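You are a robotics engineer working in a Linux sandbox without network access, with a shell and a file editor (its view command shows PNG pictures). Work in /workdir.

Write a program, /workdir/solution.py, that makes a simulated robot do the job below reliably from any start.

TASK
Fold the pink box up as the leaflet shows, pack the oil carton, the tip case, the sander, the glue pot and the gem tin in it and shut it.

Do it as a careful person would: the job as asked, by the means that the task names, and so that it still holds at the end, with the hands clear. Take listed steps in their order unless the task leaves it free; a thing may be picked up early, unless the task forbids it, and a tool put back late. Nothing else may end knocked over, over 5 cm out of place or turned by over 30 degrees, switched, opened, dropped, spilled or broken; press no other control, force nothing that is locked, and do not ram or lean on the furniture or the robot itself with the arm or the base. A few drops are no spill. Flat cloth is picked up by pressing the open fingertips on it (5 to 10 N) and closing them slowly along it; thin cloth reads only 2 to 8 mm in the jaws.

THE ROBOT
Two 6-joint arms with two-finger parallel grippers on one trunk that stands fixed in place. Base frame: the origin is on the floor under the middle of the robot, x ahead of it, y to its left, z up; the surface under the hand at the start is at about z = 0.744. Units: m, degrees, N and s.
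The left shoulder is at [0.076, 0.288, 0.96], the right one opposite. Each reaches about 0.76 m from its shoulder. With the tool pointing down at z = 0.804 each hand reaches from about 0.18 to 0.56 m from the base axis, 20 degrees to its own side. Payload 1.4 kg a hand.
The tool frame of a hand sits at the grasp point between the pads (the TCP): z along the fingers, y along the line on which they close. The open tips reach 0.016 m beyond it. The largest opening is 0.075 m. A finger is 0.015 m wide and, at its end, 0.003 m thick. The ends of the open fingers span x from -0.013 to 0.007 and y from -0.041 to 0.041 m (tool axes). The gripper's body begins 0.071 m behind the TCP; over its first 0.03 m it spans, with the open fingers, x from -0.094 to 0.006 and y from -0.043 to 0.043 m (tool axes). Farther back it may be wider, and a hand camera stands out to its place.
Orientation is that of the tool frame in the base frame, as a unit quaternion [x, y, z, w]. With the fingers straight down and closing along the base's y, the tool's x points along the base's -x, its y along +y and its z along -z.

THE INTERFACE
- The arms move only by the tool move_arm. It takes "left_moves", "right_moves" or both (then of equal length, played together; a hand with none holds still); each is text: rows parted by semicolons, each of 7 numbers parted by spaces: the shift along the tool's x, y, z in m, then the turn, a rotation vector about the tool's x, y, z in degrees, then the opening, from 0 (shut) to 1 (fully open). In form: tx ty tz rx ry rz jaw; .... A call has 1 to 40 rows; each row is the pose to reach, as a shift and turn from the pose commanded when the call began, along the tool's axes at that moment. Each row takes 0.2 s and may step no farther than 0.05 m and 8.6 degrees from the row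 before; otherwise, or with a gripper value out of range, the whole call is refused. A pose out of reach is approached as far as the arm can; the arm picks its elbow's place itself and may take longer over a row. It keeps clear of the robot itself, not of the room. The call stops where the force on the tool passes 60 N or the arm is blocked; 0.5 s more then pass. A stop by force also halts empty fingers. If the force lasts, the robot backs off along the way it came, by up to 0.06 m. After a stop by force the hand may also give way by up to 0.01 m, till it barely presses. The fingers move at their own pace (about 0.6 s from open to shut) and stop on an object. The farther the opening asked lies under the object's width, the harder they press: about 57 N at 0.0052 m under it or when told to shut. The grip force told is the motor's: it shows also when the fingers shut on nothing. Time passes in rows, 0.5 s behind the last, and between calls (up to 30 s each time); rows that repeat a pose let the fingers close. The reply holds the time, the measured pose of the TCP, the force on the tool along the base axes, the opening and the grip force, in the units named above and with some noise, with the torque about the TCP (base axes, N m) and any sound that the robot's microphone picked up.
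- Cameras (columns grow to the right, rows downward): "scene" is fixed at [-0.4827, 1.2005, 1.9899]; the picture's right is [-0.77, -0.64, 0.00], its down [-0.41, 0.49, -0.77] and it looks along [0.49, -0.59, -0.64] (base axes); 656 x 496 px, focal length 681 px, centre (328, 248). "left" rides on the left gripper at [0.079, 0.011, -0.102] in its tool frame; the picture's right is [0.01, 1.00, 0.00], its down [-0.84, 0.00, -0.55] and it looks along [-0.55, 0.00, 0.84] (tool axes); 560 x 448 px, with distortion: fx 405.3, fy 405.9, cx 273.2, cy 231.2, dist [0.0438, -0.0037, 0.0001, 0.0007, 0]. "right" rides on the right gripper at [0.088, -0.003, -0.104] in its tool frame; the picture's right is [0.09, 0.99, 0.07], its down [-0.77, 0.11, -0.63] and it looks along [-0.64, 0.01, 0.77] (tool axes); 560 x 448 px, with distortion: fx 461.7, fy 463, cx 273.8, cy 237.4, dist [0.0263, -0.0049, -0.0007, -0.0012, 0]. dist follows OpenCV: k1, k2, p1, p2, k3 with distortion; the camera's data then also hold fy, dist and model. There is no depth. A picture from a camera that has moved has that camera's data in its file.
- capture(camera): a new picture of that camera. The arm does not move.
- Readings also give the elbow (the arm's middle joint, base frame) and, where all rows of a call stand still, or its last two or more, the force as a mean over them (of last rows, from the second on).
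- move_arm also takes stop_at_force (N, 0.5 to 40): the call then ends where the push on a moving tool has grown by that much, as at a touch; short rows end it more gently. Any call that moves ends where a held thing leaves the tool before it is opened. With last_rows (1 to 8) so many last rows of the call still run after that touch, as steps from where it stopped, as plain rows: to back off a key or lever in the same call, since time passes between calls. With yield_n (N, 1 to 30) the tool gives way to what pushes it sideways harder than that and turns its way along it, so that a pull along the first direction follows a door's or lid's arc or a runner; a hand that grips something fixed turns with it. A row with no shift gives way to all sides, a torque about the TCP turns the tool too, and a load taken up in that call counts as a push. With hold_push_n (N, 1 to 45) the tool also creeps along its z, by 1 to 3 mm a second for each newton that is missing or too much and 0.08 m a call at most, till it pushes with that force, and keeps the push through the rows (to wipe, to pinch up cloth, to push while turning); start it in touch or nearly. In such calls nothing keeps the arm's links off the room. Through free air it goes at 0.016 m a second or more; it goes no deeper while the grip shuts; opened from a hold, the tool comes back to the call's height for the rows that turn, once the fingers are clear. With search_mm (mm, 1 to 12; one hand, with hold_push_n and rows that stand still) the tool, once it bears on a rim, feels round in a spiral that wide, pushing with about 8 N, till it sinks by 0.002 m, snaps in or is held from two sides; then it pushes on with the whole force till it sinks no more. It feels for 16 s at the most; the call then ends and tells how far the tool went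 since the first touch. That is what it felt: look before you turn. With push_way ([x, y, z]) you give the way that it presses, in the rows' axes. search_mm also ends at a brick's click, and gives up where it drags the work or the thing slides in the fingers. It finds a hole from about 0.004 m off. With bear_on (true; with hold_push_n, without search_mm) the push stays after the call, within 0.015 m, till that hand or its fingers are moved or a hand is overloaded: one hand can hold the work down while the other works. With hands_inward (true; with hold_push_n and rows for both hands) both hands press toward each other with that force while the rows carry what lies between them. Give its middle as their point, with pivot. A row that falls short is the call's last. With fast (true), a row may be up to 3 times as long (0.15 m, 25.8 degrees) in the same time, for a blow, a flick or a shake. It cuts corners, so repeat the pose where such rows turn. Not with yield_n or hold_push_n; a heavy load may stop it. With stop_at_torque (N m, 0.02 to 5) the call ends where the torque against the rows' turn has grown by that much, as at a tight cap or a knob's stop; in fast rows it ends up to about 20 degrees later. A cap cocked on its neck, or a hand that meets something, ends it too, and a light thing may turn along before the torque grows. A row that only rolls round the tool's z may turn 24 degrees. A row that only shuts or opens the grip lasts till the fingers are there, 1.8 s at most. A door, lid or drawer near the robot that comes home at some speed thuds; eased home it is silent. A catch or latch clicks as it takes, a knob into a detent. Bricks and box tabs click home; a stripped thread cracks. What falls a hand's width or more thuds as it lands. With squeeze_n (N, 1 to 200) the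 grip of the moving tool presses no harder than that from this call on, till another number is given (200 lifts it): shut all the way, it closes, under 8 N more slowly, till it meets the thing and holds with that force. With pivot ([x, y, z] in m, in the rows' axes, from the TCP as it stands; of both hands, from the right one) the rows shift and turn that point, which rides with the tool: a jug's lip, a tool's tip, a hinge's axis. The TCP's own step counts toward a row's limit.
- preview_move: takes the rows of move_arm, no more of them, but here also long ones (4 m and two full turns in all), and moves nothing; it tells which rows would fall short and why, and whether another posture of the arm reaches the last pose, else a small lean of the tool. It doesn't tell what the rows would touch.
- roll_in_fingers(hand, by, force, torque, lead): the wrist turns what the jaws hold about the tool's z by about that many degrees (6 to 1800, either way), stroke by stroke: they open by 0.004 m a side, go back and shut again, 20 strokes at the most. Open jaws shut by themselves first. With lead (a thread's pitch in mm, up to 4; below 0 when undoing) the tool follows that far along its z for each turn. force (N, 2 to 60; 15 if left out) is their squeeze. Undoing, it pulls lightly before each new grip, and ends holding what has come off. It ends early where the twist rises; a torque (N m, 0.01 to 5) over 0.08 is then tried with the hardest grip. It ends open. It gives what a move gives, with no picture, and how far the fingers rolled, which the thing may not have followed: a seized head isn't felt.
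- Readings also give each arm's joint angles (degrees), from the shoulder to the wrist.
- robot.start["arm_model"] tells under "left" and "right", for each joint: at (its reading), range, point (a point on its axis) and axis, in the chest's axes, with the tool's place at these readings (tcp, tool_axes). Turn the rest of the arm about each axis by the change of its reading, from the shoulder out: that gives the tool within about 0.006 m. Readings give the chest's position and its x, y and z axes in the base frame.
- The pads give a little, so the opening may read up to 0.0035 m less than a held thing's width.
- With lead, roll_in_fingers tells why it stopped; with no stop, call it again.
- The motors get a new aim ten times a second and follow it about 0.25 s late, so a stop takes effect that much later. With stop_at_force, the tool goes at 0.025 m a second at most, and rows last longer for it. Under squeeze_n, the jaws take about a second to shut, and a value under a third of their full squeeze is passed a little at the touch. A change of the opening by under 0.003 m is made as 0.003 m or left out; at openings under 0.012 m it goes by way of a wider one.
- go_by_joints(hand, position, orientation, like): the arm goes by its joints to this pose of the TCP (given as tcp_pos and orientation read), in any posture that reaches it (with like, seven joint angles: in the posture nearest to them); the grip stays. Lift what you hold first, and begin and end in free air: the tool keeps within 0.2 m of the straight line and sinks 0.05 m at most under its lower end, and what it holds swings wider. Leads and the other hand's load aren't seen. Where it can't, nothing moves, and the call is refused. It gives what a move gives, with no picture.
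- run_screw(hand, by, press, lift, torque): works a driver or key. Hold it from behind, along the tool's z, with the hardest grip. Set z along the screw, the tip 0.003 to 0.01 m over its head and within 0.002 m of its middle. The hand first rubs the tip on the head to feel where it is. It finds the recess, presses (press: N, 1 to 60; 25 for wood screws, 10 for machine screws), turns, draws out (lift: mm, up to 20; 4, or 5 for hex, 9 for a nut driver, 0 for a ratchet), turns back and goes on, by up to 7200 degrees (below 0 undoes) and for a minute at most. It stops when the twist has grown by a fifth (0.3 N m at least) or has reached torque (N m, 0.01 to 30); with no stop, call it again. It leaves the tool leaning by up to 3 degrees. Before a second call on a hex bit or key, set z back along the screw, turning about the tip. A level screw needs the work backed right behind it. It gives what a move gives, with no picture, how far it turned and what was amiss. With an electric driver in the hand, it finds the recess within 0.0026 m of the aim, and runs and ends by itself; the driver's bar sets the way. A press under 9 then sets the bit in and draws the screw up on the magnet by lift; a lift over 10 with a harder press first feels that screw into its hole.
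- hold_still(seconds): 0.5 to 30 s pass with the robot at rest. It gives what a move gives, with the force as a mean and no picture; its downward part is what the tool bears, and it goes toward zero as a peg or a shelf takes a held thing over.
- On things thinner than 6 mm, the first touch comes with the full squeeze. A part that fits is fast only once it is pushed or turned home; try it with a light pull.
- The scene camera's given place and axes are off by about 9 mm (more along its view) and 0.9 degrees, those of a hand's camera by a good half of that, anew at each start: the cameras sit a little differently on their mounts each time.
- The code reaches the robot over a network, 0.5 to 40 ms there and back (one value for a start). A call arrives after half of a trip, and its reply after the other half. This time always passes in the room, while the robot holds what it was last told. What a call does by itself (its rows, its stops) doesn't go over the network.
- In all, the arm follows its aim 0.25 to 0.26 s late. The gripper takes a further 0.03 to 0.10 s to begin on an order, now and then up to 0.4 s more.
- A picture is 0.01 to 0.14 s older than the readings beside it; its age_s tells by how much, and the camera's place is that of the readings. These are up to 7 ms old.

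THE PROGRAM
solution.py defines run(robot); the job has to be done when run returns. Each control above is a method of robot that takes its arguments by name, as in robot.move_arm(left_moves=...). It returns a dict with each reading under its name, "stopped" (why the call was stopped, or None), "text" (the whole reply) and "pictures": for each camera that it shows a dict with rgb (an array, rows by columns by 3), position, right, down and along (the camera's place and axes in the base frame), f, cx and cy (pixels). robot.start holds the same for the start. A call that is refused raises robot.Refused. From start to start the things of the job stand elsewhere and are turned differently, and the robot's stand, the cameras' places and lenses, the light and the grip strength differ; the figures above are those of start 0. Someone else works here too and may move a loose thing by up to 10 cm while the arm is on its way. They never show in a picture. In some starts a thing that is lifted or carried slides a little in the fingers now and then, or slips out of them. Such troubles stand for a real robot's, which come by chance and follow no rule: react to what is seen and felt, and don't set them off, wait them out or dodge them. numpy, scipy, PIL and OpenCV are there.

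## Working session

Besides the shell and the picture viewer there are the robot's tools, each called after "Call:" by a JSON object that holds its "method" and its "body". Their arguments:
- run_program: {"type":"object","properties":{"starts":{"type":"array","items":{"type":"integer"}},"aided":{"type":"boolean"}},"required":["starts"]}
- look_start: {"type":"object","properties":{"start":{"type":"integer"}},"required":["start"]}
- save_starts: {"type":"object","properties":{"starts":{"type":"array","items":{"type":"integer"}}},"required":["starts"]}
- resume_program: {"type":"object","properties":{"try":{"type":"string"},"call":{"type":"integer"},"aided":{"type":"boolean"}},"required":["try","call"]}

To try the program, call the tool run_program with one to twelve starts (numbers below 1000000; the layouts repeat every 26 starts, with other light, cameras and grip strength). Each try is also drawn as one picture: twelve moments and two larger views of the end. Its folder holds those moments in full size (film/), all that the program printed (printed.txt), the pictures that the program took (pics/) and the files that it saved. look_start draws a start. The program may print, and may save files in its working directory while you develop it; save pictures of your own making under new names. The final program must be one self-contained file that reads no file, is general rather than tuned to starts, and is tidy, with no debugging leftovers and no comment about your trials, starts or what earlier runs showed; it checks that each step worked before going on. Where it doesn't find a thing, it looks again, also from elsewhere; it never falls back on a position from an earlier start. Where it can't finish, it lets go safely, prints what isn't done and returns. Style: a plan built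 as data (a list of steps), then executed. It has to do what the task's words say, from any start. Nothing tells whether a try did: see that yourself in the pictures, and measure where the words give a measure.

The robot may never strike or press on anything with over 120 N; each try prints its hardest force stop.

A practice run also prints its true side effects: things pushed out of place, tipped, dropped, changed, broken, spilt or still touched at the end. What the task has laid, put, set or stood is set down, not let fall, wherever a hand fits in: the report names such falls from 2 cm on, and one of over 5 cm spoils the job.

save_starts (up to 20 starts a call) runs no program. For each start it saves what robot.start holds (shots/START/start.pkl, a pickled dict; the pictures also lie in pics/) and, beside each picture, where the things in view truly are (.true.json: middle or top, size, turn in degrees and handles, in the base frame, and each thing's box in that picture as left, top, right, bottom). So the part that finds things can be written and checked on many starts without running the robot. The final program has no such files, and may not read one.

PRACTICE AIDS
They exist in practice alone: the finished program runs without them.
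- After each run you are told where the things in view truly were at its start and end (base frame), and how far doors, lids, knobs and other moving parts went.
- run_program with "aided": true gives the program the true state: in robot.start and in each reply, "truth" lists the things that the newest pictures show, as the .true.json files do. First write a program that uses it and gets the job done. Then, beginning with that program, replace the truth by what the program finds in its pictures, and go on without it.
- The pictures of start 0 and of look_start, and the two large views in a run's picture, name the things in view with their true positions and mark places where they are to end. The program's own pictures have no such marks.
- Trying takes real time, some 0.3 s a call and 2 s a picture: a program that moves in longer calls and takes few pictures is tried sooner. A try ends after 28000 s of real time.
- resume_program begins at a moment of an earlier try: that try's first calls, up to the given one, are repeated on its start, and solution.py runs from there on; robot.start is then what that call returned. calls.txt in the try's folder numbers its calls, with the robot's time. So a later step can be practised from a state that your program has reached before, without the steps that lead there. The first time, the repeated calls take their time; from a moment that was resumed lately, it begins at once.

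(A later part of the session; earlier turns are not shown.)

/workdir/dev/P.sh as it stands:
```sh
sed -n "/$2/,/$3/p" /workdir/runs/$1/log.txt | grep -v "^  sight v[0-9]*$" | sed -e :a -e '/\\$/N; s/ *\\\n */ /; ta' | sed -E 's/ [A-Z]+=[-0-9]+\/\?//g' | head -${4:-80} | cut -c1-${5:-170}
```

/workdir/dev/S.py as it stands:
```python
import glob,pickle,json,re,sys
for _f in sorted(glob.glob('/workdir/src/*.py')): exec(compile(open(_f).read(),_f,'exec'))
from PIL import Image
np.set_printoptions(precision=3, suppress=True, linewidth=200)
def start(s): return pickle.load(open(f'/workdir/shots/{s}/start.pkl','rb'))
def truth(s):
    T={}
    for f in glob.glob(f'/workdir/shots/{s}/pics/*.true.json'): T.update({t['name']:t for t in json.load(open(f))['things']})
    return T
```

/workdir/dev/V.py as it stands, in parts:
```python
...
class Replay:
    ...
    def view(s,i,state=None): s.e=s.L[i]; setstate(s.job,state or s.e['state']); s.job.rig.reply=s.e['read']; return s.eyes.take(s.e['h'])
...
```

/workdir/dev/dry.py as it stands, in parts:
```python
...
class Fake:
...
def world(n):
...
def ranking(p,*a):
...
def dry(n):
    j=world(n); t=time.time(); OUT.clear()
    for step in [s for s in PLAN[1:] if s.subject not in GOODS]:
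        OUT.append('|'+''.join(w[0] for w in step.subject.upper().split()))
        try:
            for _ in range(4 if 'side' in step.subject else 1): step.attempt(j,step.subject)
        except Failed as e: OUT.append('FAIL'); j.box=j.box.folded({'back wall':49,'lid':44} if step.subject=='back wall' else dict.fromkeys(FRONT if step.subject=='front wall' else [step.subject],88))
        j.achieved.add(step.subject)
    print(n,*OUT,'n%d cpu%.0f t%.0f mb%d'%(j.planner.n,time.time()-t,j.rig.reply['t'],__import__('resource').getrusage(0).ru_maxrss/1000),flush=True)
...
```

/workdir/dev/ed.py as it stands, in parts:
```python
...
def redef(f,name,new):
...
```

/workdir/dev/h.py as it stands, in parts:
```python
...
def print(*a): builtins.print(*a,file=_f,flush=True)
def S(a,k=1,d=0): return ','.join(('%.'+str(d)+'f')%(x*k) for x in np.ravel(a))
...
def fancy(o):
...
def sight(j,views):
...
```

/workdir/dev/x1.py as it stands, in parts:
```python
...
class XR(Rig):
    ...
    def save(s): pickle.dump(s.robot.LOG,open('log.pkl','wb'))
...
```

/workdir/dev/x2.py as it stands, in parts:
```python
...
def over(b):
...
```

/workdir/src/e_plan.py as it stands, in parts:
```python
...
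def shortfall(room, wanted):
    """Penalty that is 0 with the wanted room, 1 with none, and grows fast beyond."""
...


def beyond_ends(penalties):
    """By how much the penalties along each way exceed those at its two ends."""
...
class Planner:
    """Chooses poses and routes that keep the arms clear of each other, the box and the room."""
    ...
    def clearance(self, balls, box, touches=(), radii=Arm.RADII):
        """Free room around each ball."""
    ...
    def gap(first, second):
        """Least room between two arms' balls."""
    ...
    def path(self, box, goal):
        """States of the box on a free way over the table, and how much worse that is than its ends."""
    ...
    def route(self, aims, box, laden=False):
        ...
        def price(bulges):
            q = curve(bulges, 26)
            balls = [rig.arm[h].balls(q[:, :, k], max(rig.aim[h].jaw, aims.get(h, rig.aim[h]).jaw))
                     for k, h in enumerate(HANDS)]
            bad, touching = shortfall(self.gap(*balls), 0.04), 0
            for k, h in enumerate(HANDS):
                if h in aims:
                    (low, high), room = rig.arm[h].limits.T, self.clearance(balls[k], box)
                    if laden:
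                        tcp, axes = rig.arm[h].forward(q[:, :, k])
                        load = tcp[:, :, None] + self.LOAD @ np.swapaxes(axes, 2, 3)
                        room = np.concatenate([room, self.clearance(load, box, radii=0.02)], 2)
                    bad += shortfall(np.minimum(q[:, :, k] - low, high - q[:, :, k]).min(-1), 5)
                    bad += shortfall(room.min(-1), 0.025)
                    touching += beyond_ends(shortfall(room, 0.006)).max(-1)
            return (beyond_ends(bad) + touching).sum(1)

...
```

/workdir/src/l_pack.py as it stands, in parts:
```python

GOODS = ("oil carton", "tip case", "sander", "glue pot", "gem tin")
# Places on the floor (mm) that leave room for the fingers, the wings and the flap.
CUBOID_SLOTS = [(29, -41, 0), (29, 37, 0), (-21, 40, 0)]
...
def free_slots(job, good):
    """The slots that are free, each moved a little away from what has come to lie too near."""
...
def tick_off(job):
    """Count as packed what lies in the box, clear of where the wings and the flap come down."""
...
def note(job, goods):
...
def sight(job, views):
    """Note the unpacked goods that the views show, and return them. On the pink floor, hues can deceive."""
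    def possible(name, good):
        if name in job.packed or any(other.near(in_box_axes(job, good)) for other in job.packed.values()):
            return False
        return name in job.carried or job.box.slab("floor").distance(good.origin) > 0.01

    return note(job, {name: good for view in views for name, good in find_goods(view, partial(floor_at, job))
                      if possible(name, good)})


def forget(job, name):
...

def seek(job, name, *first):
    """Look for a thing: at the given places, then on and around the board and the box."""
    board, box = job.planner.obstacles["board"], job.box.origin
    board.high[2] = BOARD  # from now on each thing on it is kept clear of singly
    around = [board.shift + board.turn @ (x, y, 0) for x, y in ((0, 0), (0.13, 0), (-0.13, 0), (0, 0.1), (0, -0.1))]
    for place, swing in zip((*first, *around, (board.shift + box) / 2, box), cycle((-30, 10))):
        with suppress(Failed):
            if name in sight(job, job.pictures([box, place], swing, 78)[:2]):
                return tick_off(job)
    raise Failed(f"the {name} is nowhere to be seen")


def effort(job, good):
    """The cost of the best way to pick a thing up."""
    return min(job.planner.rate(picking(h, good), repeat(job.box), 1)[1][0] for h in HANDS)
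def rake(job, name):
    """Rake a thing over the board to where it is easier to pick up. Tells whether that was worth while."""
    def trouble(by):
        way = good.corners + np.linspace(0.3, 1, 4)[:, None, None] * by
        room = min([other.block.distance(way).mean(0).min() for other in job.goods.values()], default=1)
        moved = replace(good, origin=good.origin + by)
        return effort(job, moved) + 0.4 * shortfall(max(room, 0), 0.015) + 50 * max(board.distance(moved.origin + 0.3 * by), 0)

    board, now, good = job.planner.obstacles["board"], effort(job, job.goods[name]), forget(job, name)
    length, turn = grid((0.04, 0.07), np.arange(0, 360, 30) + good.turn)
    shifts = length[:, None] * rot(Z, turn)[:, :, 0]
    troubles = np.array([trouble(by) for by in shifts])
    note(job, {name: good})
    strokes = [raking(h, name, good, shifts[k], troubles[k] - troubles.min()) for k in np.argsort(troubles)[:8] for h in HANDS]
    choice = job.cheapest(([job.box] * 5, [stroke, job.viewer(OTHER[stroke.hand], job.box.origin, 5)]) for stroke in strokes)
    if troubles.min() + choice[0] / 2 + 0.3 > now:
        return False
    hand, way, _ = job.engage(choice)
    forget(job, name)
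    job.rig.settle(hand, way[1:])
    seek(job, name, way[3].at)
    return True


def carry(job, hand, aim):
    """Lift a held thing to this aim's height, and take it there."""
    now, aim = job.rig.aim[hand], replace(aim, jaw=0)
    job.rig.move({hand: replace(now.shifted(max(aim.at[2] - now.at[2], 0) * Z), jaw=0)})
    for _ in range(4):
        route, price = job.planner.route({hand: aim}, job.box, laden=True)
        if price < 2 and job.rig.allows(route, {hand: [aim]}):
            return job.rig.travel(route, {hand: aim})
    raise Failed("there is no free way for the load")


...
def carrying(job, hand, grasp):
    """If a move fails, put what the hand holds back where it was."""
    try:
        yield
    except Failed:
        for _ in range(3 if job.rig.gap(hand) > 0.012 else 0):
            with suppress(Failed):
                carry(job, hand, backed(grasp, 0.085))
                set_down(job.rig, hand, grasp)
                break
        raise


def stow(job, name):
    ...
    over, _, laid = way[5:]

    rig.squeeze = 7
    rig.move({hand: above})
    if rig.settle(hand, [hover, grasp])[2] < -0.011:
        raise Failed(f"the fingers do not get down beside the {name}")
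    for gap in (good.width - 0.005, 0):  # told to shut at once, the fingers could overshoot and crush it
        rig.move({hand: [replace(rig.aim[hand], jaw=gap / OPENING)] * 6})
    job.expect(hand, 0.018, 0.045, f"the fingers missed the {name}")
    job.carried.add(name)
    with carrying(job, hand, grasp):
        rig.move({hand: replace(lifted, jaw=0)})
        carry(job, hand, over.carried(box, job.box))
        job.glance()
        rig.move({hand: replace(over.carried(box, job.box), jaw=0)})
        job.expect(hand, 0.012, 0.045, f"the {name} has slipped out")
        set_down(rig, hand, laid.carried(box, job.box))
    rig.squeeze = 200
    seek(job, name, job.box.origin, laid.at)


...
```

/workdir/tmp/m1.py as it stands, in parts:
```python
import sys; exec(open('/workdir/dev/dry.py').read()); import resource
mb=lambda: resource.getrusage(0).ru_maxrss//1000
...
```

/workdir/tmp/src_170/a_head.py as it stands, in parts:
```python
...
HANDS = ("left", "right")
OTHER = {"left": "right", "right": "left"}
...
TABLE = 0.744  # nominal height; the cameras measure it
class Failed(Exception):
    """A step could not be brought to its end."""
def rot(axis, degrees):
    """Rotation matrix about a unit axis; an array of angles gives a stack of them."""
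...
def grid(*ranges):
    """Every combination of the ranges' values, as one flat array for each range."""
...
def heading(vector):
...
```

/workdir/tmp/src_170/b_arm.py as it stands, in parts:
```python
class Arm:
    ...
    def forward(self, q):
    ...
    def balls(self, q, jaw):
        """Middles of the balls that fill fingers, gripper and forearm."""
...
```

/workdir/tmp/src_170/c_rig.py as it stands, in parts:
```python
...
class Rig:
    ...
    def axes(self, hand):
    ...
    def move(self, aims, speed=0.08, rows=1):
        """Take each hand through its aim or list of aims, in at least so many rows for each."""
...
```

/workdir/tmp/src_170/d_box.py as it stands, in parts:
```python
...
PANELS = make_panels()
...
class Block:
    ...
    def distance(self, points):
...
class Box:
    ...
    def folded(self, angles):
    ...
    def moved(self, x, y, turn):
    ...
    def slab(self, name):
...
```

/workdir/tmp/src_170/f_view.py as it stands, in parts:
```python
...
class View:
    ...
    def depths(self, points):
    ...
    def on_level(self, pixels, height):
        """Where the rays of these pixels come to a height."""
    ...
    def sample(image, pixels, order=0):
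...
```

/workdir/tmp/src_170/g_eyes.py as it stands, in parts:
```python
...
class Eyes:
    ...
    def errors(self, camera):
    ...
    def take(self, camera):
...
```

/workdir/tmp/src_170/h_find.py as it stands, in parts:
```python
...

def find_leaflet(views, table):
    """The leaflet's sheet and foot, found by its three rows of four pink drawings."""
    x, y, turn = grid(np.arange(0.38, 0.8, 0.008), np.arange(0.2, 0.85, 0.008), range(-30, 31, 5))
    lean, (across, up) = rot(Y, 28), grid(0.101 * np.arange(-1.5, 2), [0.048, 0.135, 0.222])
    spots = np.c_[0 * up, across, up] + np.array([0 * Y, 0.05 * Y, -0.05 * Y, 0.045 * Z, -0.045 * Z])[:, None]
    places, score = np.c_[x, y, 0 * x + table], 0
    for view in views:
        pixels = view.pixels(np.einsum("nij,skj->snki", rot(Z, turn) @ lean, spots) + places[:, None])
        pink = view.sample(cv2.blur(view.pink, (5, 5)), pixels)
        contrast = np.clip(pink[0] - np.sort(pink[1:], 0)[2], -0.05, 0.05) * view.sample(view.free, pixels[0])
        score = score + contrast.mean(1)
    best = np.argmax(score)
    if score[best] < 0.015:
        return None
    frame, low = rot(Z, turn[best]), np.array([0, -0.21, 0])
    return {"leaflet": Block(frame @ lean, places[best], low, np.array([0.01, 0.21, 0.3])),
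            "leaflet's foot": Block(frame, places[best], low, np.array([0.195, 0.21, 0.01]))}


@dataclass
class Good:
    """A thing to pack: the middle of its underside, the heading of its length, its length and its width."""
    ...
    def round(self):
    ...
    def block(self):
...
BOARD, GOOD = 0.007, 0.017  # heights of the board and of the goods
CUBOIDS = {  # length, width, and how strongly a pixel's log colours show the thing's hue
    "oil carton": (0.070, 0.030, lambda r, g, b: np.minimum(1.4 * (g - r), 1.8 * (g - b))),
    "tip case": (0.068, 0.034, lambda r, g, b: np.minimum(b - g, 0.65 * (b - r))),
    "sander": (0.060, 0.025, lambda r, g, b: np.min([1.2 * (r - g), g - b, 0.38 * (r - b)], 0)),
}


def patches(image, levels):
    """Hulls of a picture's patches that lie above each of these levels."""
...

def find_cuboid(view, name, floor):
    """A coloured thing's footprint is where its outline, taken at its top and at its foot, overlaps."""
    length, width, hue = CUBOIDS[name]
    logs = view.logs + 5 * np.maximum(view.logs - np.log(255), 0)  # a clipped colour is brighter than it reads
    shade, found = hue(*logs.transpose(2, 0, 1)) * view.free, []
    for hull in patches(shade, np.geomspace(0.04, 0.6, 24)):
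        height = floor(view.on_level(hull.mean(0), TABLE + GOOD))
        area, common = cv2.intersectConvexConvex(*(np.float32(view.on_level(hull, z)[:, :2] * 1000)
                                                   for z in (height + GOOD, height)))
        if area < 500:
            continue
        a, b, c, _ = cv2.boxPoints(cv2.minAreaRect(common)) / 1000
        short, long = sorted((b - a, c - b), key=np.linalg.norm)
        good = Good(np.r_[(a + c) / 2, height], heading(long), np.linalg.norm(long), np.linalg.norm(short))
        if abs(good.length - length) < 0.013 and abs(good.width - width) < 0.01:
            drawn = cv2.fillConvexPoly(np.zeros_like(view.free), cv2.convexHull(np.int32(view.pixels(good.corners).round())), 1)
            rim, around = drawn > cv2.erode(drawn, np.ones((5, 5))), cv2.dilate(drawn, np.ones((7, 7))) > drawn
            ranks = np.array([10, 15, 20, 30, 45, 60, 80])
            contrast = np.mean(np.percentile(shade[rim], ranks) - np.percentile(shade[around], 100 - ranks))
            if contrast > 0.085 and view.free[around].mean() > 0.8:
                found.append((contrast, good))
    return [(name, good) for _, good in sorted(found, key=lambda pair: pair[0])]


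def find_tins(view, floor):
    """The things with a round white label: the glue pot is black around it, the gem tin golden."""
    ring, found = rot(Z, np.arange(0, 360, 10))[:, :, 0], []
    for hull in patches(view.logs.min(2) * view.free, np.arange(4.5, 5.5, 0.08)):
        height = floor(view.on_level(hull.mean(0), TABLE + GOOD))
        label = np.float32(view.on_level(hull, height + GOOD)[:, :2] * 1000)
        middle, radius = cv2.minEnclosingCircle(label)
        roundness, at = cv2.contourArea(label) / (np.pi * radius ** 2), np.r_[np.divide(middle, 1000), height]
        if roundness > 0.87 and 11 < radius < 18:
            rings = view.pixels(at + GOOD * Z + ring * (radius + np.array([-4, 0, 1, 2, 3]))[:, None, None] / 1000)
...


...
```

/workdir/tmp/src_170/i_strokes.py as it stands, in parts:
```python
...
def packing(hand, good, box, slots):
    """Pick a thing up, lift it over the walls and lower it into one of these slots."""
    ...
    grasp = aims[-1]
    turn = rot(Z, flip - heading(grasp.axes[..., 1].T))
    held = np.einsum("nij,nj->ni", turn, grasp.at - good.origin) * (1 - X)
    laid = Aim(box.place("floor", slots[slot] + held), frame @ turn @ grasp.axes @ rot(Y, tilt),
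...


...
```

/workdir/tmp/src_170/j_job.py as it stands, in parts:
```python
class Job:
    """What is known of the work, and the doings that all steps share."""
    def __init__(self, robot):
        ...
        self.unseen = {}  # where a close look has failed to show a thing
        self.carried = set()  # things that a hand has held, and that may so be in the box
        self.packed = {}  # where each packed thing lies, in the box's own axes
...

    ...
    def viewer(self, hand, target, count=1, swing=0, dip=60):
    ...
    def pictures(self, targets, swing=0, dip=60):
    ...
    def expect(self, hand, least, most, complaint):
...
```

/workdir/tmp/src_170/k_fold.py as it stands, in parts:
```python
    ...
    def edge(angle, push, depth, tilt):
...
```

View /workdir/tmp/a.png

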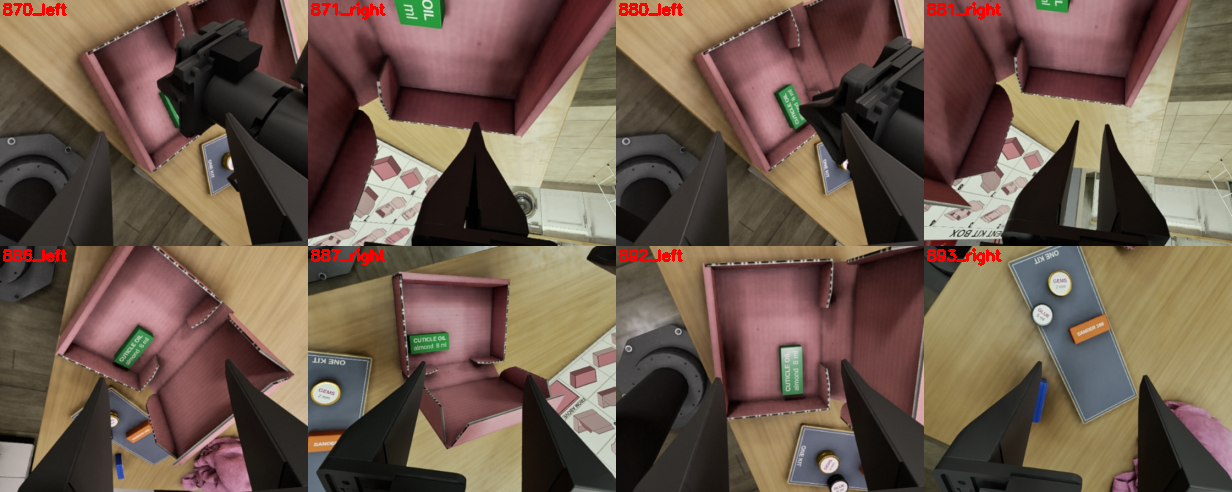

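```bash
cd /workdir && grep -H -o "stopped in row [0-9]* ([a-z]* hand): the held thing left\|the [a-z]* *[a-z]* has slipped out" runs/*/log.txt | grep -B1 slipped | sed 's/runs.//; s/.log.txt//; s/: the held.*//' | grep -v '^--' | tr '\n' ';' | cut -c1-1500; echo; python3 - <<'E'
import sys; sys.path.insert(0,'dev'); from ed import *
sub('e','''radii=0.02)], 2)
''','''radii=0.02)], 2)
                        bad += 0.4 * beyond_ends(tcp[..., 2])  # a load is carried low
''')
sub('l','''    for _ in range(4):
        route, price = job.planner.route({hand: aim}, job.box, laden=True)
        if''','''    routes = [job.planner.route({hand: aim}, job.box, laden=True) for _ in range(4)]
    for route, price in sorted(routes, key=lambda entry: entry[1]):
        if''')
sub('i','''turn, grasp.at - good.origin) * (1 - X)''','''turn, grasp.at - 0.005 * grasp.axes[..., 0] - good.origin) * (1 - X)''')
sub('h','''    x, y, turn = grid(np.arange(0.38, 0.8, 0.008), np.arange(0.2, 0.85, 0.008), range(-30, 31, 5))
''','''    def contrast(view, turn):
        pixels = view.pixels((spots @ (rot(Z, turn) @ lean).T)[:, None] + places[:, None])
        pink = view.sample(cv2.blur(view.pink, (5, 5)), pixels)
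        return (np.clip(pink[0] - np.sort(pink[1:], 0)[2], -0.05, 0.05) * view.sample(view.free, pixels[0])).mean(1)

    places = np.c_[tuple(grid(np.arange(0.38, 0.8, 0.008), np.arange(0.2, 0.85, 0.008), (table,)))]
''')
s=open('src/h_find.py').read(); a=s.index('    places, score = np.c_[x, y'); b=s.index('    return {"leaflet": Block')
sub('h',s[a:b],'''    score, turn = max(((sum(contrast(view, turn) for view in views), turn) for turn in range(-30, 31, 5)),
                      key=lambda entry: entry[0].max())
    if score.max() < 0.015:
        return None
    frame, low, best = rot(Z, turn), np.array([0, -0.21, 0]), score.argmax()
''')
E
cat > tmp/m2.py <<'E'
import sys; exec(open('/workdir/dev/dry.py').read()); import resource
s=open('/workdir/tmp/src_170/h_find.py').read(); new=find_leaflet; exec(s[s.index('def find_leaflet'):s.index('@dataclass')])
V=[[Job(Fake(n)).eyes.take('scene')] for n in (24,7)]
print([new(v,TABLE)['leaflet'].shift for v in V],[new(v,TABLE)['leaflet'].turn[0] for v in V],resource.getrusage(0).ru_maxrss//1000)
print([(b.shift,b.turn[0]) for b in (find_leaflet(v,TABLE)['leaflet'] for v in V)])
E
python3 tmp/m2.py
cat > tmp/r3.py <<'E'
import sys; exec(open('/workdir/dev/dry.py').read())
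def go(a):
    n,pose,k,h=a
    j=world(n%26); T=truth(n%26)
    j.box=j.box.folded({**dict.fromkeys(PANELS,90),'floor':0,'back wall':48,'lid':43,'flap':65}); j.achieved.add('front wall')
    j.planner.obstacles['board'].high[2]=BOARD
    G={k:Good(np.r_[T[k]['centre'][:2],j.planner.table+BOARD],T[k]['yaw'] if T[k]['size'][0]!=T[k]['size'][1] else 0,*T[k]['size'][:2]) for k in GOODS if k in T}
    note(j,G); g=G[k]
    j.box=j.box.moved(*pose); out=[]
    c,w=next(j.planner.ranking([j.box]*8,[packing(h,g,j.box,free_slots(j,g)),j.viewer(OTHER[h],j.box.origin,8)])); forget(j,k)
    j.rig.aim={x:replace(w[x][4],jaw=0 if x==h else 1) for x in HANDS}; A=j.rig.arm[h]; t=time.time()
    for _ in range(6):
        r,p=j.planner.route({h:replace(w[h][5],jaw=0)},j.box,1); q=r[:,HANDS.index(h)]; P,R=A.forward(q)
        out.append('%.1f z%.0f c%.0f/%.0f'%(p,1000*(P[:,2].max()-j.planner.table),1000*j.planner.clearance(A.balls(q,0),j.box).min(),1000*j.planner.clearance(P[:,None]+Planner.LOAD@np.swapaxes(R,1,2),j.box,radii=.02).min()))
    print(n,k,' | '.join(out),'%.1fs'%((time.time()-t)/6),flush=True)
import multiprocessing as mp; mp.Pool(2).map(go,[(222,(.361,.1,-20),k,'right') for k in GOODS[:4]]+[(211,(.397,.082,-49),'sander','right'),(231,(.32,.163,-30),'tip case','right')],1)
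E
python3 tmp/r3.py
```

```text
097_start44:stopped in row 12 (left hand);097_start44:the tip case has slipped out;170_start211:stopped in row 6 (right hand);170_start211:the tip case has slipped out;172_start221:stopped in row 1 (right hand);172_start221:the tip case has slipped out;172_start222:stopped in row 17 (right hand);172_start222:the sander has slipped out;172_start225:stopped in row 6 (right hand);172_start225:the oil carton has slipped out;172_start227:stopped in row 6 (right hand);172_start227:the oil carton has slipped out;

[array([0.7  , 0.432, 0.744]), array([0.596, 0.472, 0.744])] [array([0.883, 0.   , 0.469]), array([0.883, 0.   , 0.469])] 146
[(array([0.7  , 0.432, 0.744]), array([0.883, 0.   , 0.469])), (array([0.596, 0.472, 0.744]), array([0.883, 0.   , 0.469]))]
222 tip case 0.0 z261 c46/24 | 0.0 z178 c28/26 | 0.0 z191 c45/30 | 0.0 z177 c34/26 | 0.0 z108 c23/25 | 0.0 z264 c44/30 0.6s
222 oil carton 0.0 z265 c41/25 | 0.0 z264 c32/24 | 0.0 z252 c29/26 | 0.0 z262 c43/30 | 0.0 z260 c46/27 | 0.0 z261 c35/25 0.7s
222 sander 0.0 z115 c42/25 | 0.0 z106 c34/23 | 0.0 z117 c23/34 | 0.0 z116 c27/33 | 0.0 z117 c29/33 | 0.0 z116 c41/36 0.7s
222 glue pot 0.0 z112 c24/25 | 0.0 z111 c27/25 | 0.0 z111 c29/25 | 0.0 z119 c24/25 | 0.0 z111 c30/25 | 0.0 z113 c30/25 0.7s
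231 tip case 0.0 z245 c7/11 | 0.0 z244 c7/15 | 0.0 z268 c7/22 | 0.0 z249 c7/16 | 0.0 z255 c7/18 | 0.0 z255 c7/17 0.6s
211 sander 0.2 z250 c31/26 | 0.2 z263 c24/30 | 0.0 z177 c25/37 | 0.0 z178 c30/29 | 0.2 z251 c31/26 | 0.3 z266 c31/24 0.7s
```

```bash
cd /workdir && python3 - <<'E'
import sys; sys.path.insert(0,'dev'); from ed import *
sub('e','''bad += 0.4 * beyond_ends(tcp''','''touching += 0.3 * beyond_ends(tcp''')
E
python3 tmp/r3.py; for s in 225 227; do grep -B7 -A5 "slipped out" runs/172_start$s/log.txt | grep -o "oil ([-0-9,]*)\|slipped\|thud" | tr '\n' ' '; echo; done; grep -h -o "^[a-z ]*: .*" runs/172_*/log.txt | sed 's/^[a-z ]*: //' | sort | uniq -c | sort -rn; grep -c "escaped" runs/172_*/log.txt | grep -v :0
cat > tmp/g1.py <<'E'
import sys; exec(open('/workdir/dev/dry.py').read())
def load(run):
    L=pickle.load(open('/workdir/runs/%s/log.pkl'%run,'rb')); F={int(os.path.basename(f).split('_')[0]):f for f in glob.glob('/workdir/runs/%s/pics/*.png'%run)}
    class R: start=L['start']; Refused=Exception
    j=Job(R)
    def view(e):
        for n,o in dict(j=j,rig=j.rig,eyes=j.eyes,planner=j.planner).items(): vars(o).update(fancy(e['state'][n]))
        for h in HANDS: j.rig.arm[h].shift=j.eyes.known[j.eyes.errors(h)][12:15]
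        j.rig.reply=e['read']; R.capture=lambda camera:{'pictures':{camera:dict(e['pic'],rgb=np.array(Image.open(F[e['n']]).convert('RGB')))}}
        return j.eyes.take(e['h'])
    return j,[e for e in L['log'] if e['n'] in F and e['h'] in F[e['n']]],view
if __name__=='__main__' and sys.argv[0].endswith('g1.py'):
    T=[]
    for s in (221,224,227,229):
        j,E,view=load('172_start%d'%s); tr=truth(s%26)
        for k in GOODS[3:]:
            c=np.array(tr[k]['centre']); C=[]
            for e in E:
                p=e['pic']; d=c-p['position']; r=np.linalg.norm(d)
                if e['step'] not in GOODS+('lid',) and e['h']!='scene' and d@p['along']/r>.87 and d@p['down']<-.0: C.append((r+.5*-d[2]/r,e['n'],e))
            for *_,e in sorted(C)[:2]:
                v=view(e); x,y=v.pixels(c); w=int(.036*v.focal[0]/v.depths(c)); T.append(cv2.resize(cv2.getRectSubPix(v.rgb,(2*w,2*w),(float(x),float(y))),(140,140),interpolation=cv2.INTER_CUBIC))
    T+=[T[0]*0]*(-len(T)%8); Image.fromarray(np.vstack([np.hstack(T[k:k+8]) for k in range(0,len(T),8)])).save('/workdir/tmp/a.png')
E
python3 tmp/g1.py
```

```text
222 oil carton 0.1 z132 c25/31 | 0.6 z252 c38/25 | 0.4 z190 c20/18 | 0.5 z244 c31/20 | 0.6 z249 c35/19 | 0.6 z254 c36/19 0.7s
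222 tip case 0.0 z108 c23/22 | 0.0 z111 c21/30 | 0.0 z122 c23/26 | 0.0 z106 c19/24 | 0.0 z108 c22/21 | 0.0 z116 c20/27 0.7s
222 sander 0.0 z112 c33/21 | 0.0 z106 c24/27 | 0.0 z106 c27/24 | 0.0 z107 c27/27 | 0.0 z111 c35/26 | 0.0 z110 c25/23 0.6s
222 glue pot 0.0 z112 c27/25 | 0.0 z111 c27/25 | 0.0 z111 c29/25 | 0.0 z111 c35/25 | 0.0 z111 c30/24 | 0.0 z119 c24/25 0.6s
231 tip case 0.6 z241 c7/8 | 0.2 z183 c7/17 | 0.4 z244 c7/8 | 0.4 z246 c6/13 | 0.6 z243 c7/9 | 0.5 z244 c7/10 0.6s
211 sander 0.3 z182 c21/27 | 0.5 z259 c25/23 | 0.1 z142 c25/30 | 0.1 z131 c20/33 | 0.5 z251 c31/20 | 0.5 z264 c31/21 0.6s
oil (426,-368) slipped oil (411,-367) 
oil (334,-205) slipped oil (330,-211) 
      4 the box is not where it was
      2 the oil carton has slipped out
      1 the tip case has slipped out
      1 the sander has slipped out
      1 the right side does not rise
      1 the left back ear has escaped the pinch
      1 the hands find no room
      1 the glue pot is not to be seen from close by
      1 the fingers missed the glue pot
      1 the fingers missed the gem tin
      1 the box has moved
      1 stopped in row 10 (left hand): the arm was blocked (hand on the other arm); the commanded pose is now the measured one
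      1 a pose was out of reach
runs/172_start227/log.txt:1Traceback (most recent call last):
  File "/workdir/tmp/g1.py", line 17, in <module>
    c=np.array(tr[k]['centre']); C=[]
               ~~^^^
KeyError: 'gem tin'
```

View /workdir/tmp/a.png

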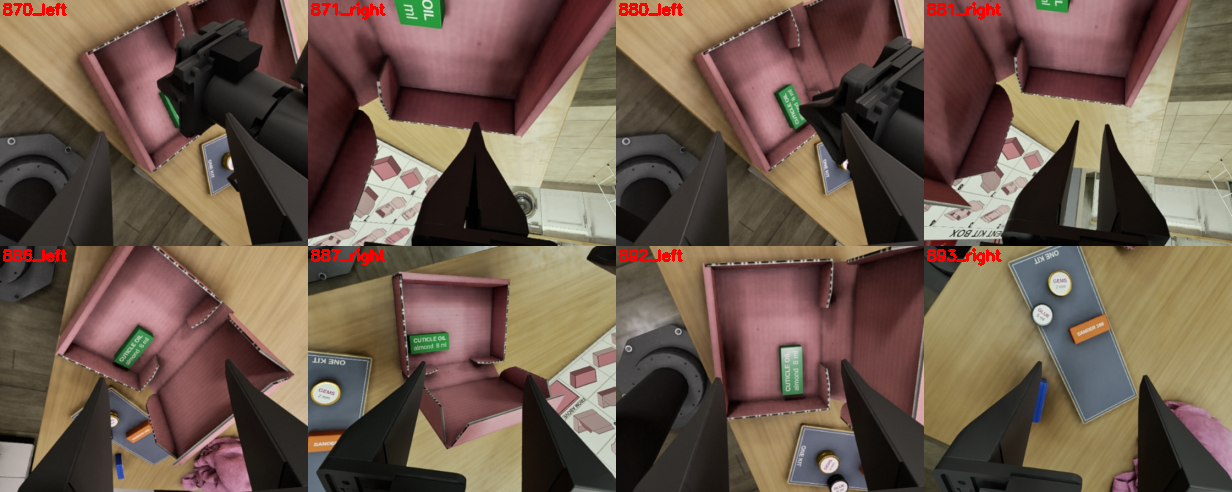

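```bash
cd /workdir && sed -i "s/for k in GOODS\[3:\]:/for k in [k for k in GOODS[3:] if k in tr]:/" tmp/g1.py && rm tmp/a.png && python3 tmp/g1.py
```

```text
(no output)
```

View /workdir/tmp/a.png

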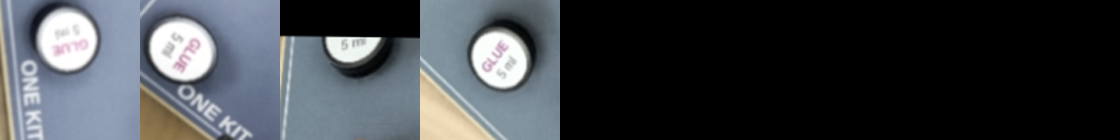

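```bash
cd /workdir && python3 - <<'E'
import sys; sys.path.insert(0,'dev'); from ed import *
sub('h','CUBOIDS = {  #','LOOKS = {  #')
sub('h','''0.38 * (r - b)], 0)),
''','''0.38 * (r - b)], 0)),
    "glue pot": (0.035, 0.035, lambda r, g, b: 0.4 * (5.1 - np.max([r, g, b], 0))),
    "gem tin": (0.035, 0.035, lambda r, g, b: 0.6 * (np.minimum(r, g) - b)),
''')
redef('h','find_cuboid','''
def find_coloured(view, name, floor, upset):
    """A thing's footprint is where its outline, taken at its top and at its foot, overlaps. An upset one may stand on edge."""
    length, width, hue = LOOKS[name]
    logs = view.logs + 5 * np.maximum(view.logs - np.log(255), 0)  # a clipped colour is brighter than it reads
    shade, found = hue(*logs.transpose(2, 0, 1)) * view.free, []
    for hull in patches(shade, np.geomspace(0.04, 0.6, 24)):
        height = floor(view.on_level(hull.mean(0), TABLE + GOOD))
        area, common = cv2.intersectConvexConvex(*(np.float32(view.on_level(hull, z)[:, :2] * 1000)
                                                   for z in (height + GOOD, height)))
        if area < 500:
            continue
        a, b, c, _ = cv2.boxPoints(cv2.minAreaRect(common)) / 1000
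        short, long = sorted((b - a, c - b), key=np.linalg.norm)
        good = Good(np.r_[(a + c) / 2, height], heading(long), np.linalg.norm(long), np.linalg.norm(short))
        if length == width:
            fits, good = width - 0.007 < good.width and good.length < length + 0.007, Good(good.origin, 0, length, width)
        else:
            fits = abs(good.length - length) < 0.013 and (0.011 if upset else width - 0.01) < good.width < width + 0.01
            hull = cv2.convexHull(np.int32(view.pixels(good.corners).round()))
        if fits:
            drawn = cv2.fillConvexPoly(np.zeros_like(view.free), hull, 1)
            rim, around = drawn > cv2.erode(drawn, np.ones((5, 5))), cv2.dilate(drawn, np.ones((7, 7))) > drawn
            ranks = np.array([10, 15, 20, 30, 45, 60, 80])
            contrast = np.mean(np.percentile(shade[rim], ranks) - np.percentile(shade[around], 100 - ranks))
            if contrast > 0.085 and view.free[around].mean() > 0.8:
                found.append((contrast, good))
    return [(name, good) for _, good in sorted(found, key=lambda pair: pair[0])]
''')
redef('h','find_goods','''
def find_goods(view, floor, lost):
    """Names and sightings of things, the best last; floor gives the height on which a thing lies at a place.

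    A lost thing may lie on another face, a tin with its label down."""
    names = [name for name, (length, width, _) in LOOKS.items() if length > width or name in lost]
    return [seen for name in names for seen in find_coloured(view, name, floor, name in lost)] + find_tins(view, floor)
''')
sub('l','GOODS = ("oil carton", "tip case", "sander", "glue pot", "gem tin")\n','GOODS = tuple(LOOKS)\nHELD = 0.011, 0.045  # least and greatest opening of fingers that hold one\n')
sub('l','find_goods(view, partial(floor_at, job))','find_goods(view, partial(floor_at, job), job.lost)')
sub('j','''        self.carried = set()''','''        self.lost = set()  # things that a whole search has failed to find
        self.carried = set()''')
redef('l','seek','''
def seek(job, name, *first):
    """Look for a thing: at the given places, then on and around the board and the box, and if it is lost, all over."""
    board, box = job.planner.obstacles["board"], job.box.origin
    board.high[2] = BOARD  # from now on each thing on it is kept clear of singly
    around = [board.shift + board.turn @ (x, y, 0) for x, y in ((0, 0), (0.13, 0), (-0.13, 0), (0, 0.1), (0, -0.1))]
    afar = np.c_[tuple(grid((0.62, 0.35), (0.1, -0.15, -0.4, 0.3), (box[2],)))] if name in job.lost else ()
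    for place, swing in zip((*first, *around, (board.shift + box) / 2, box, *afar), cycle((-30, 10))):
        with suppress(Failed):
            if name in sight(job, job.pictures(sorted([box, place], key=lambda at: -at[1]), swing, 78)[:2]):
                return tick_off(job)
    job.lost.add(name)
    raise Failed(f"the {name} is nowhere to be seen")
''')
sub('l','''        room = min([other.block.distance(way).mean(0).min() for other in job.goods.values()], default=1)
''','''        room = min([block.distance(way).mean(0).min() for block in others], default=1)
''')
sub('l','''0.4 * shortfall(max(room, 0), 0.015) + 50 * max(board.distance(moved.origin + 0.3 * by), 0)''','''0.4 * shortfall(room, 0.015) + 50 * on_board * board.distance(moved.origin + 0.3 * by)''')
sub('l','''    length, turn = grid((0.04, 0.07)''','''    on_board = board.distance(good.origin) < 0.001
    others = [other.block for other in job.goods.values()] + ([] if on_board else [board, job.box.slab("floor")])
    length, turn = grid((0.04, 0.07)''')
sub('l','Rake a thing over the board to where','Rake a thing to where')
sub('l','job.rig.gap(hand) > 0.012','job.rig.gap(hand) > HELD[0]')
sub('l','job.expect(hand, 0.018, 0.045,','job.expect(hand, *HELD,')
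sub('l','job.expect(hand, 0.012, 0.045, f"the {name} has slipped out")','job.expect(hand, *HELD, f"the {name} has slipped out on the way")')
sub('l','''        rig.move({hand: replace(lifted, jaw=0)})
''','''        rig.move({hand: replace(lifted, jaw=0)})
        job.expect(hand, *HELD, f"the {name} has slipped out")
''')
E
cat > tmp/g2.py <<'E'
exec(open('/workdir/tmp/g1.py').read())
def go(s):
    j,E,view=load('172_start%d'%s); R={k:[] for k in GOODS}; E=[e for e in E if e['step'] in GOODS and e['h']!='scene'][:44]
    for e in E:
        v=view(e)
        for k in GOODS:
            f=find_coloured(v,k,partial(floor_at,j),True)
            if f and (k in GOODS[3:] or f[-1][1].width<LOOKS[k][1]-.01): g=f[-1][1]; R[k].append(S(g.origin[:2],100)+('' if g.round else ' %s/%.0f #%d'%(S([g.length,g.width],1000),g.turn%180,e['n'])))
    from collections import Counter
    print(s,len(E),{k:dict(Counter(v)) for k,v in R.items() if v},flush=True)
import multiprocessing as mp; mp.Pool(2).map(go,[221,222,224,227,229,233],1)
E
time python3 tmp/g2.py; grep -B3 -A2 "does not rise\|box is not where\|box has moved\|blocked\|no room\|missed the glue" runs/172_*/log.txt | sed 's/runs.172_start//; s/.log.txt//' | cut -c1-130 | head -60
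```

```text
222 6 {}
224 4 {'gem tin': {'33,26': 1}}
227 4 {'gem tin': {'44,-35': 1}}
229 7 {'gem tin': {'25,-27': 1}}
233 0 {}
221 44 {'tip case': {'41,12 79,24/117 #824': 1, '31,6 61,13/130 #905': 1, '69,-29 63,11/106 #947': 1, '30,5 59,12/128 #971': 1, '62,-15 68,14/148 #1034': 1, '31,5 59,11/129 #1046': 1, '62,-15 69,14/149 #1107': 1}, 'sander': {'42,-14 48,15/126 #983': 1}, 'gem tin': {'27,-34': 2, '50,3': 1, '48,-2': 2, '48,1': 1, '39,7': 2, '40,-25': 2, '36,8': 5, '37,8': 1}}
221-  glance v28 0.72 (438,224,78)  
221-    at 2,-1,-0 \
221-  glance v31 0.80 (460,219,74)  LS=44/?
221:left side and right side: the box has moved
221-  glance v34 0.93 (453,210,74)  
221-  look v37 0.86 (453,211,73)  
--
221-  shift to 460,140 10
221-  look v154 0.91 (460,138,10)  RBE=91/?
221-  .stand - -,-,1.6,-,2.9,-,-,-,1.1,-,-,-,-,-,0.1,0.3,-,0.1,0.0,-,-,-,- rej0 7s
221:left wing: the hands find no room
221-  glance v157 0.89 (460,139,10)  
221-  look v160 0.94 (460,140,10)  
--
223-== lid #949 t1204 cpu205
223- > tuck_draft #949
223-  shift to 360,100 70
223:  !! 954 stopped in row 10 (left hand): the arm was blocked (hand on the other arm); the commanded pose is now the meas
223:lid: stopped in row 10 (left hand): the arm was blocked (hand on the other arm); the commanded pose is now the measured one
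223-  glance v249 0.83 (300,5,-49)  BW=49/? LID=42/? FL=68/?
223-  look v252 0.87 (301,4,-50)  LBE=91/?
--
225-    at -2,-17,-1 \
225-    at -1,-17,-1 \
225-  look v31 0.85 (411,51,-41)  
225:left side and right side: the right side does not rise
225-  glance v34 0.84 (411,51,-41)  
225-  look v37 0.83 (411,52,-41)  
--
225-    price 0.0 \
225-  !! 958 stopped in row 8 (right hand): the held thing left the tool; the commanded pose is now the measured one
225-    settle 0,0,0 e -1,-0,7 \
225:tip case: the box is not where it was
225-  glance v262 0.75 (427,56,-22)  RBE=93/?
225-  look v265 0.78 (427,58,-22)  RBE=90/?
--
229-  glance v37 0.68 (356,135,-11)  
229-    at -1,-1,0 \
229-  glance v40 0.42 (373,130,-11)  LS=20/? RS=20/?
229:left side and right side: the box is not where it was
229-  glance v43 0.62 (355,135,-11)  LS=23/? RS=26/?
229-  look v46 0.63 (355,135,-11)  
--
229- > sweep_side #111
229-  .stand left 0.4,- rej0 1s
229-  glance v52 0.44 (370,130,-12)  
229:left side and right side: the box is not where it was
229-  glance v55 0.57 (353,135,-11)  RS=41/?
229-  look v58 0.62 (355,135,-11)  RS=25/?
--
229-  look v166 0.88 (363,97,20)  RBE=92/?
229-  .stand left 2.4,-,0.2,-,0.6,0.3,-,0.1,0.0,0.2,-,0.2,- rej0 8s
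229-  glance v169 0.09 (372,100,17)  BW=54/? LID=51/?
229:left wing: the box is not where it was
229-  glance v172 0.32 (383,94,28)  LBE=87/? BW=33/? LID=48/? LW=20/?
229-  look v175 0.89 (395,92,35)  LBE=90/? BW=35/? LID=45/? LW=61/?
--
229-  sight v248 glu (418,-292)
229-    settle 0,0,0 e -1,-0,-2 \
229-    gap 0.0 \
real	0m9.521s
user	0m12.090s
sys	0m1.553s
```

```bash
cd /workdir && cat > tmp/g3.py <<'E'
exec(open('/workdir/tmp/g1.py').read())
s=open('/workdir/src/h_find.py').read(); s=s[s.index('def find_coloured'):s.index('def find_tins')]
exec(s.replace('        if fits:\n','        DBG.append([good.origin,good.length,good.width,area,None,None])\n        if fits:\n').replace('            if contrast >','            DBG[-1][4:]=contrast,view.free[around].mean()\n            if contrast >'))
j,E,view=load('172_start221'); c=np.array([.49,-.245,.765]); T=[]
for e in [e for e in E if 885<e['n']<1110 and e['h']!='scene']:
    v=view(e); x,y=v.pixels(c); DBG=[]; f=find_coloured(v,'tip case',partial(floor_at,j),True)
    if f: print(e['n'],'found',S(f[-1][1].origin[:2],100),S([f[-1][1].length,f[-1][1].width],1000),'%.2f'%max(d[4] or 0 for d in DBG))
    if 0<x<560 and 0<y<448 and len(T)<8:
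        T.append(cv2.getRectSubPix(v.rgb//2+v.rgb//2*v.free[...,None],(140,140),(float(x),float(y))))
        print(e['n'],[(S(d[1:3],1000),int(d[3]),d[4] and S(d[4:],1,2)) for d in DBG if np.linalg.norm((d[0]-c)[:2])<.03][::4])
Image.fromarray(np.hstack(T)).save('/workdir/tmp/a.png')
E
python3 tmp/g3.py; ls runs/172_start224/pics | grep -c png; ls runs/172_start224/pics | grep right.png | sed 's/_right.png//' | sort -n | tail -22 | tr '\n' ' '
```

```text
887 []
893 []
899 []
905 found 31,6 61,13 0.39
923 []
928 []
947 found 69,-29 63,11 0.37
947 []
953 []
959 []
971 found 30,5 59,12 0.36
1034 found 62,-15 68,14 0.43
1046 found 31,5 59,11 0.35
1107 found 62,-15 69,14 0.43
255
748 759 769 781 783 794 805 859 877 879 890 900 908 910 921 931 937 939 950 960 980 1011 
```

View /workdir/tmp/a.png

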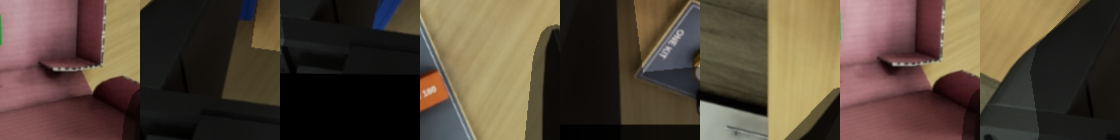

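```bash
cd /workdir && python3 - <<'E'
s=open('tmp/g1.py').read()
s=s.replace("F={int(os.path.basename(f).split('_')[0]):f for f in glob.glob('/workdir/runs/%s/pics/*.png'%run)}","""F={}
    J=[(f,json.load(open(f))) for f in glob.glob('/workdir/runs/%s/pics/*t.json'%run)]; P=np.array([list(d['position'])+list(d['along']) for f,d in J])
    for e in L['log']:
        d=abs(P-np.r_[e['pic']['position'],e['pic']['along']]).max(1)
        if d.min()<2e-4: F[e['n']]=J[d.argmin()][0][:-4]+'png'""")
open('tmp/g1.py','w').write(s)
E
python3 tmp/g3.py; python3 tmp/g2.py
```

```text
887 found 49,-25 66,18 0.32
887 [('68,20', 1308, '0.22,1.00'), ('68,20', 1288, '0.25,1.00'), ('68,20', 1261, '0.26,1.00'), ('67,19', 1210, '0.28,1.00'), ('66,18', 1119, '0.32,1.00'), ('65,12', 722, '0.21,1.00')]
893 []
899 []
913 [('95,17', 1513, None), ('95,17', 1482, None), ('93,17', 1457, None), ('91,16', 1404, None), ('91,16', 1334, None), ('88,15', 1221, None)]
915 [('95,17', 1511, None), ('95,17', 1489, None), ('93,17', 1457, None), ('91,16', 1406, None), ('91,15', 1333, None), ('88,15', 1230, None)]
923 found 49,-26 79,13 0.45
923 [('86,17', 1362, None), ('86,17', 1347, None), ('86,17', 1330, None), ('83,16', 1225, None), ('82,16', 1191, None), ('82,15', 1101, None)]
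928 []
935 []
947 found 49,-25 66,13 0.39
953 found 49,-25 66,18 0.32
1010 found 49,-25 63,13 0.44
1022 found 49,-25 66,14 0.39
1028 found 49,-24 66,17 0.32
1083 found 49,-25 64,14 0.43
1095 found 49,-25 66,14 0.39
1101 found 49,-25 66,18 0.31
222 44 {'glue pot': {'52,-27': 2}, 'gem tin': {'28,-23': 1, '28,-22': 5}}
221 44 {'tip case': {'49,-25 66,13/111 #881': 1, '49,-25 66,18/111 #887': 1, '49,-26 79,13/112 #923': 1}, 'glue pot': {'51,19': 1, '50,18': 1}, 'gem tin': {'42,-8': 9, '43,-8': 2, '42,-9': 1}}
224 44 {'tip case': {'41,17 66,11/45 #857': 1}, 'gem tin': {'43,-16': 7, '34,15': 1}}
227 44 {'tip case': {'34,-15 70,15/21 #1077': 1}, 'glue pot': {'31,2': 3, '31,1': 1}, 'gem tin': {'30,-3': 2}}
233 44 {'glue pot': {'54,-33': 1}, 'gem tin': {'52,-39': 6, '53,-39': 3}}
229 44 {'glue pot': {'42,-29': 4}, 'gem tin': {'36,-34': 6, '46,8': 1}}
```

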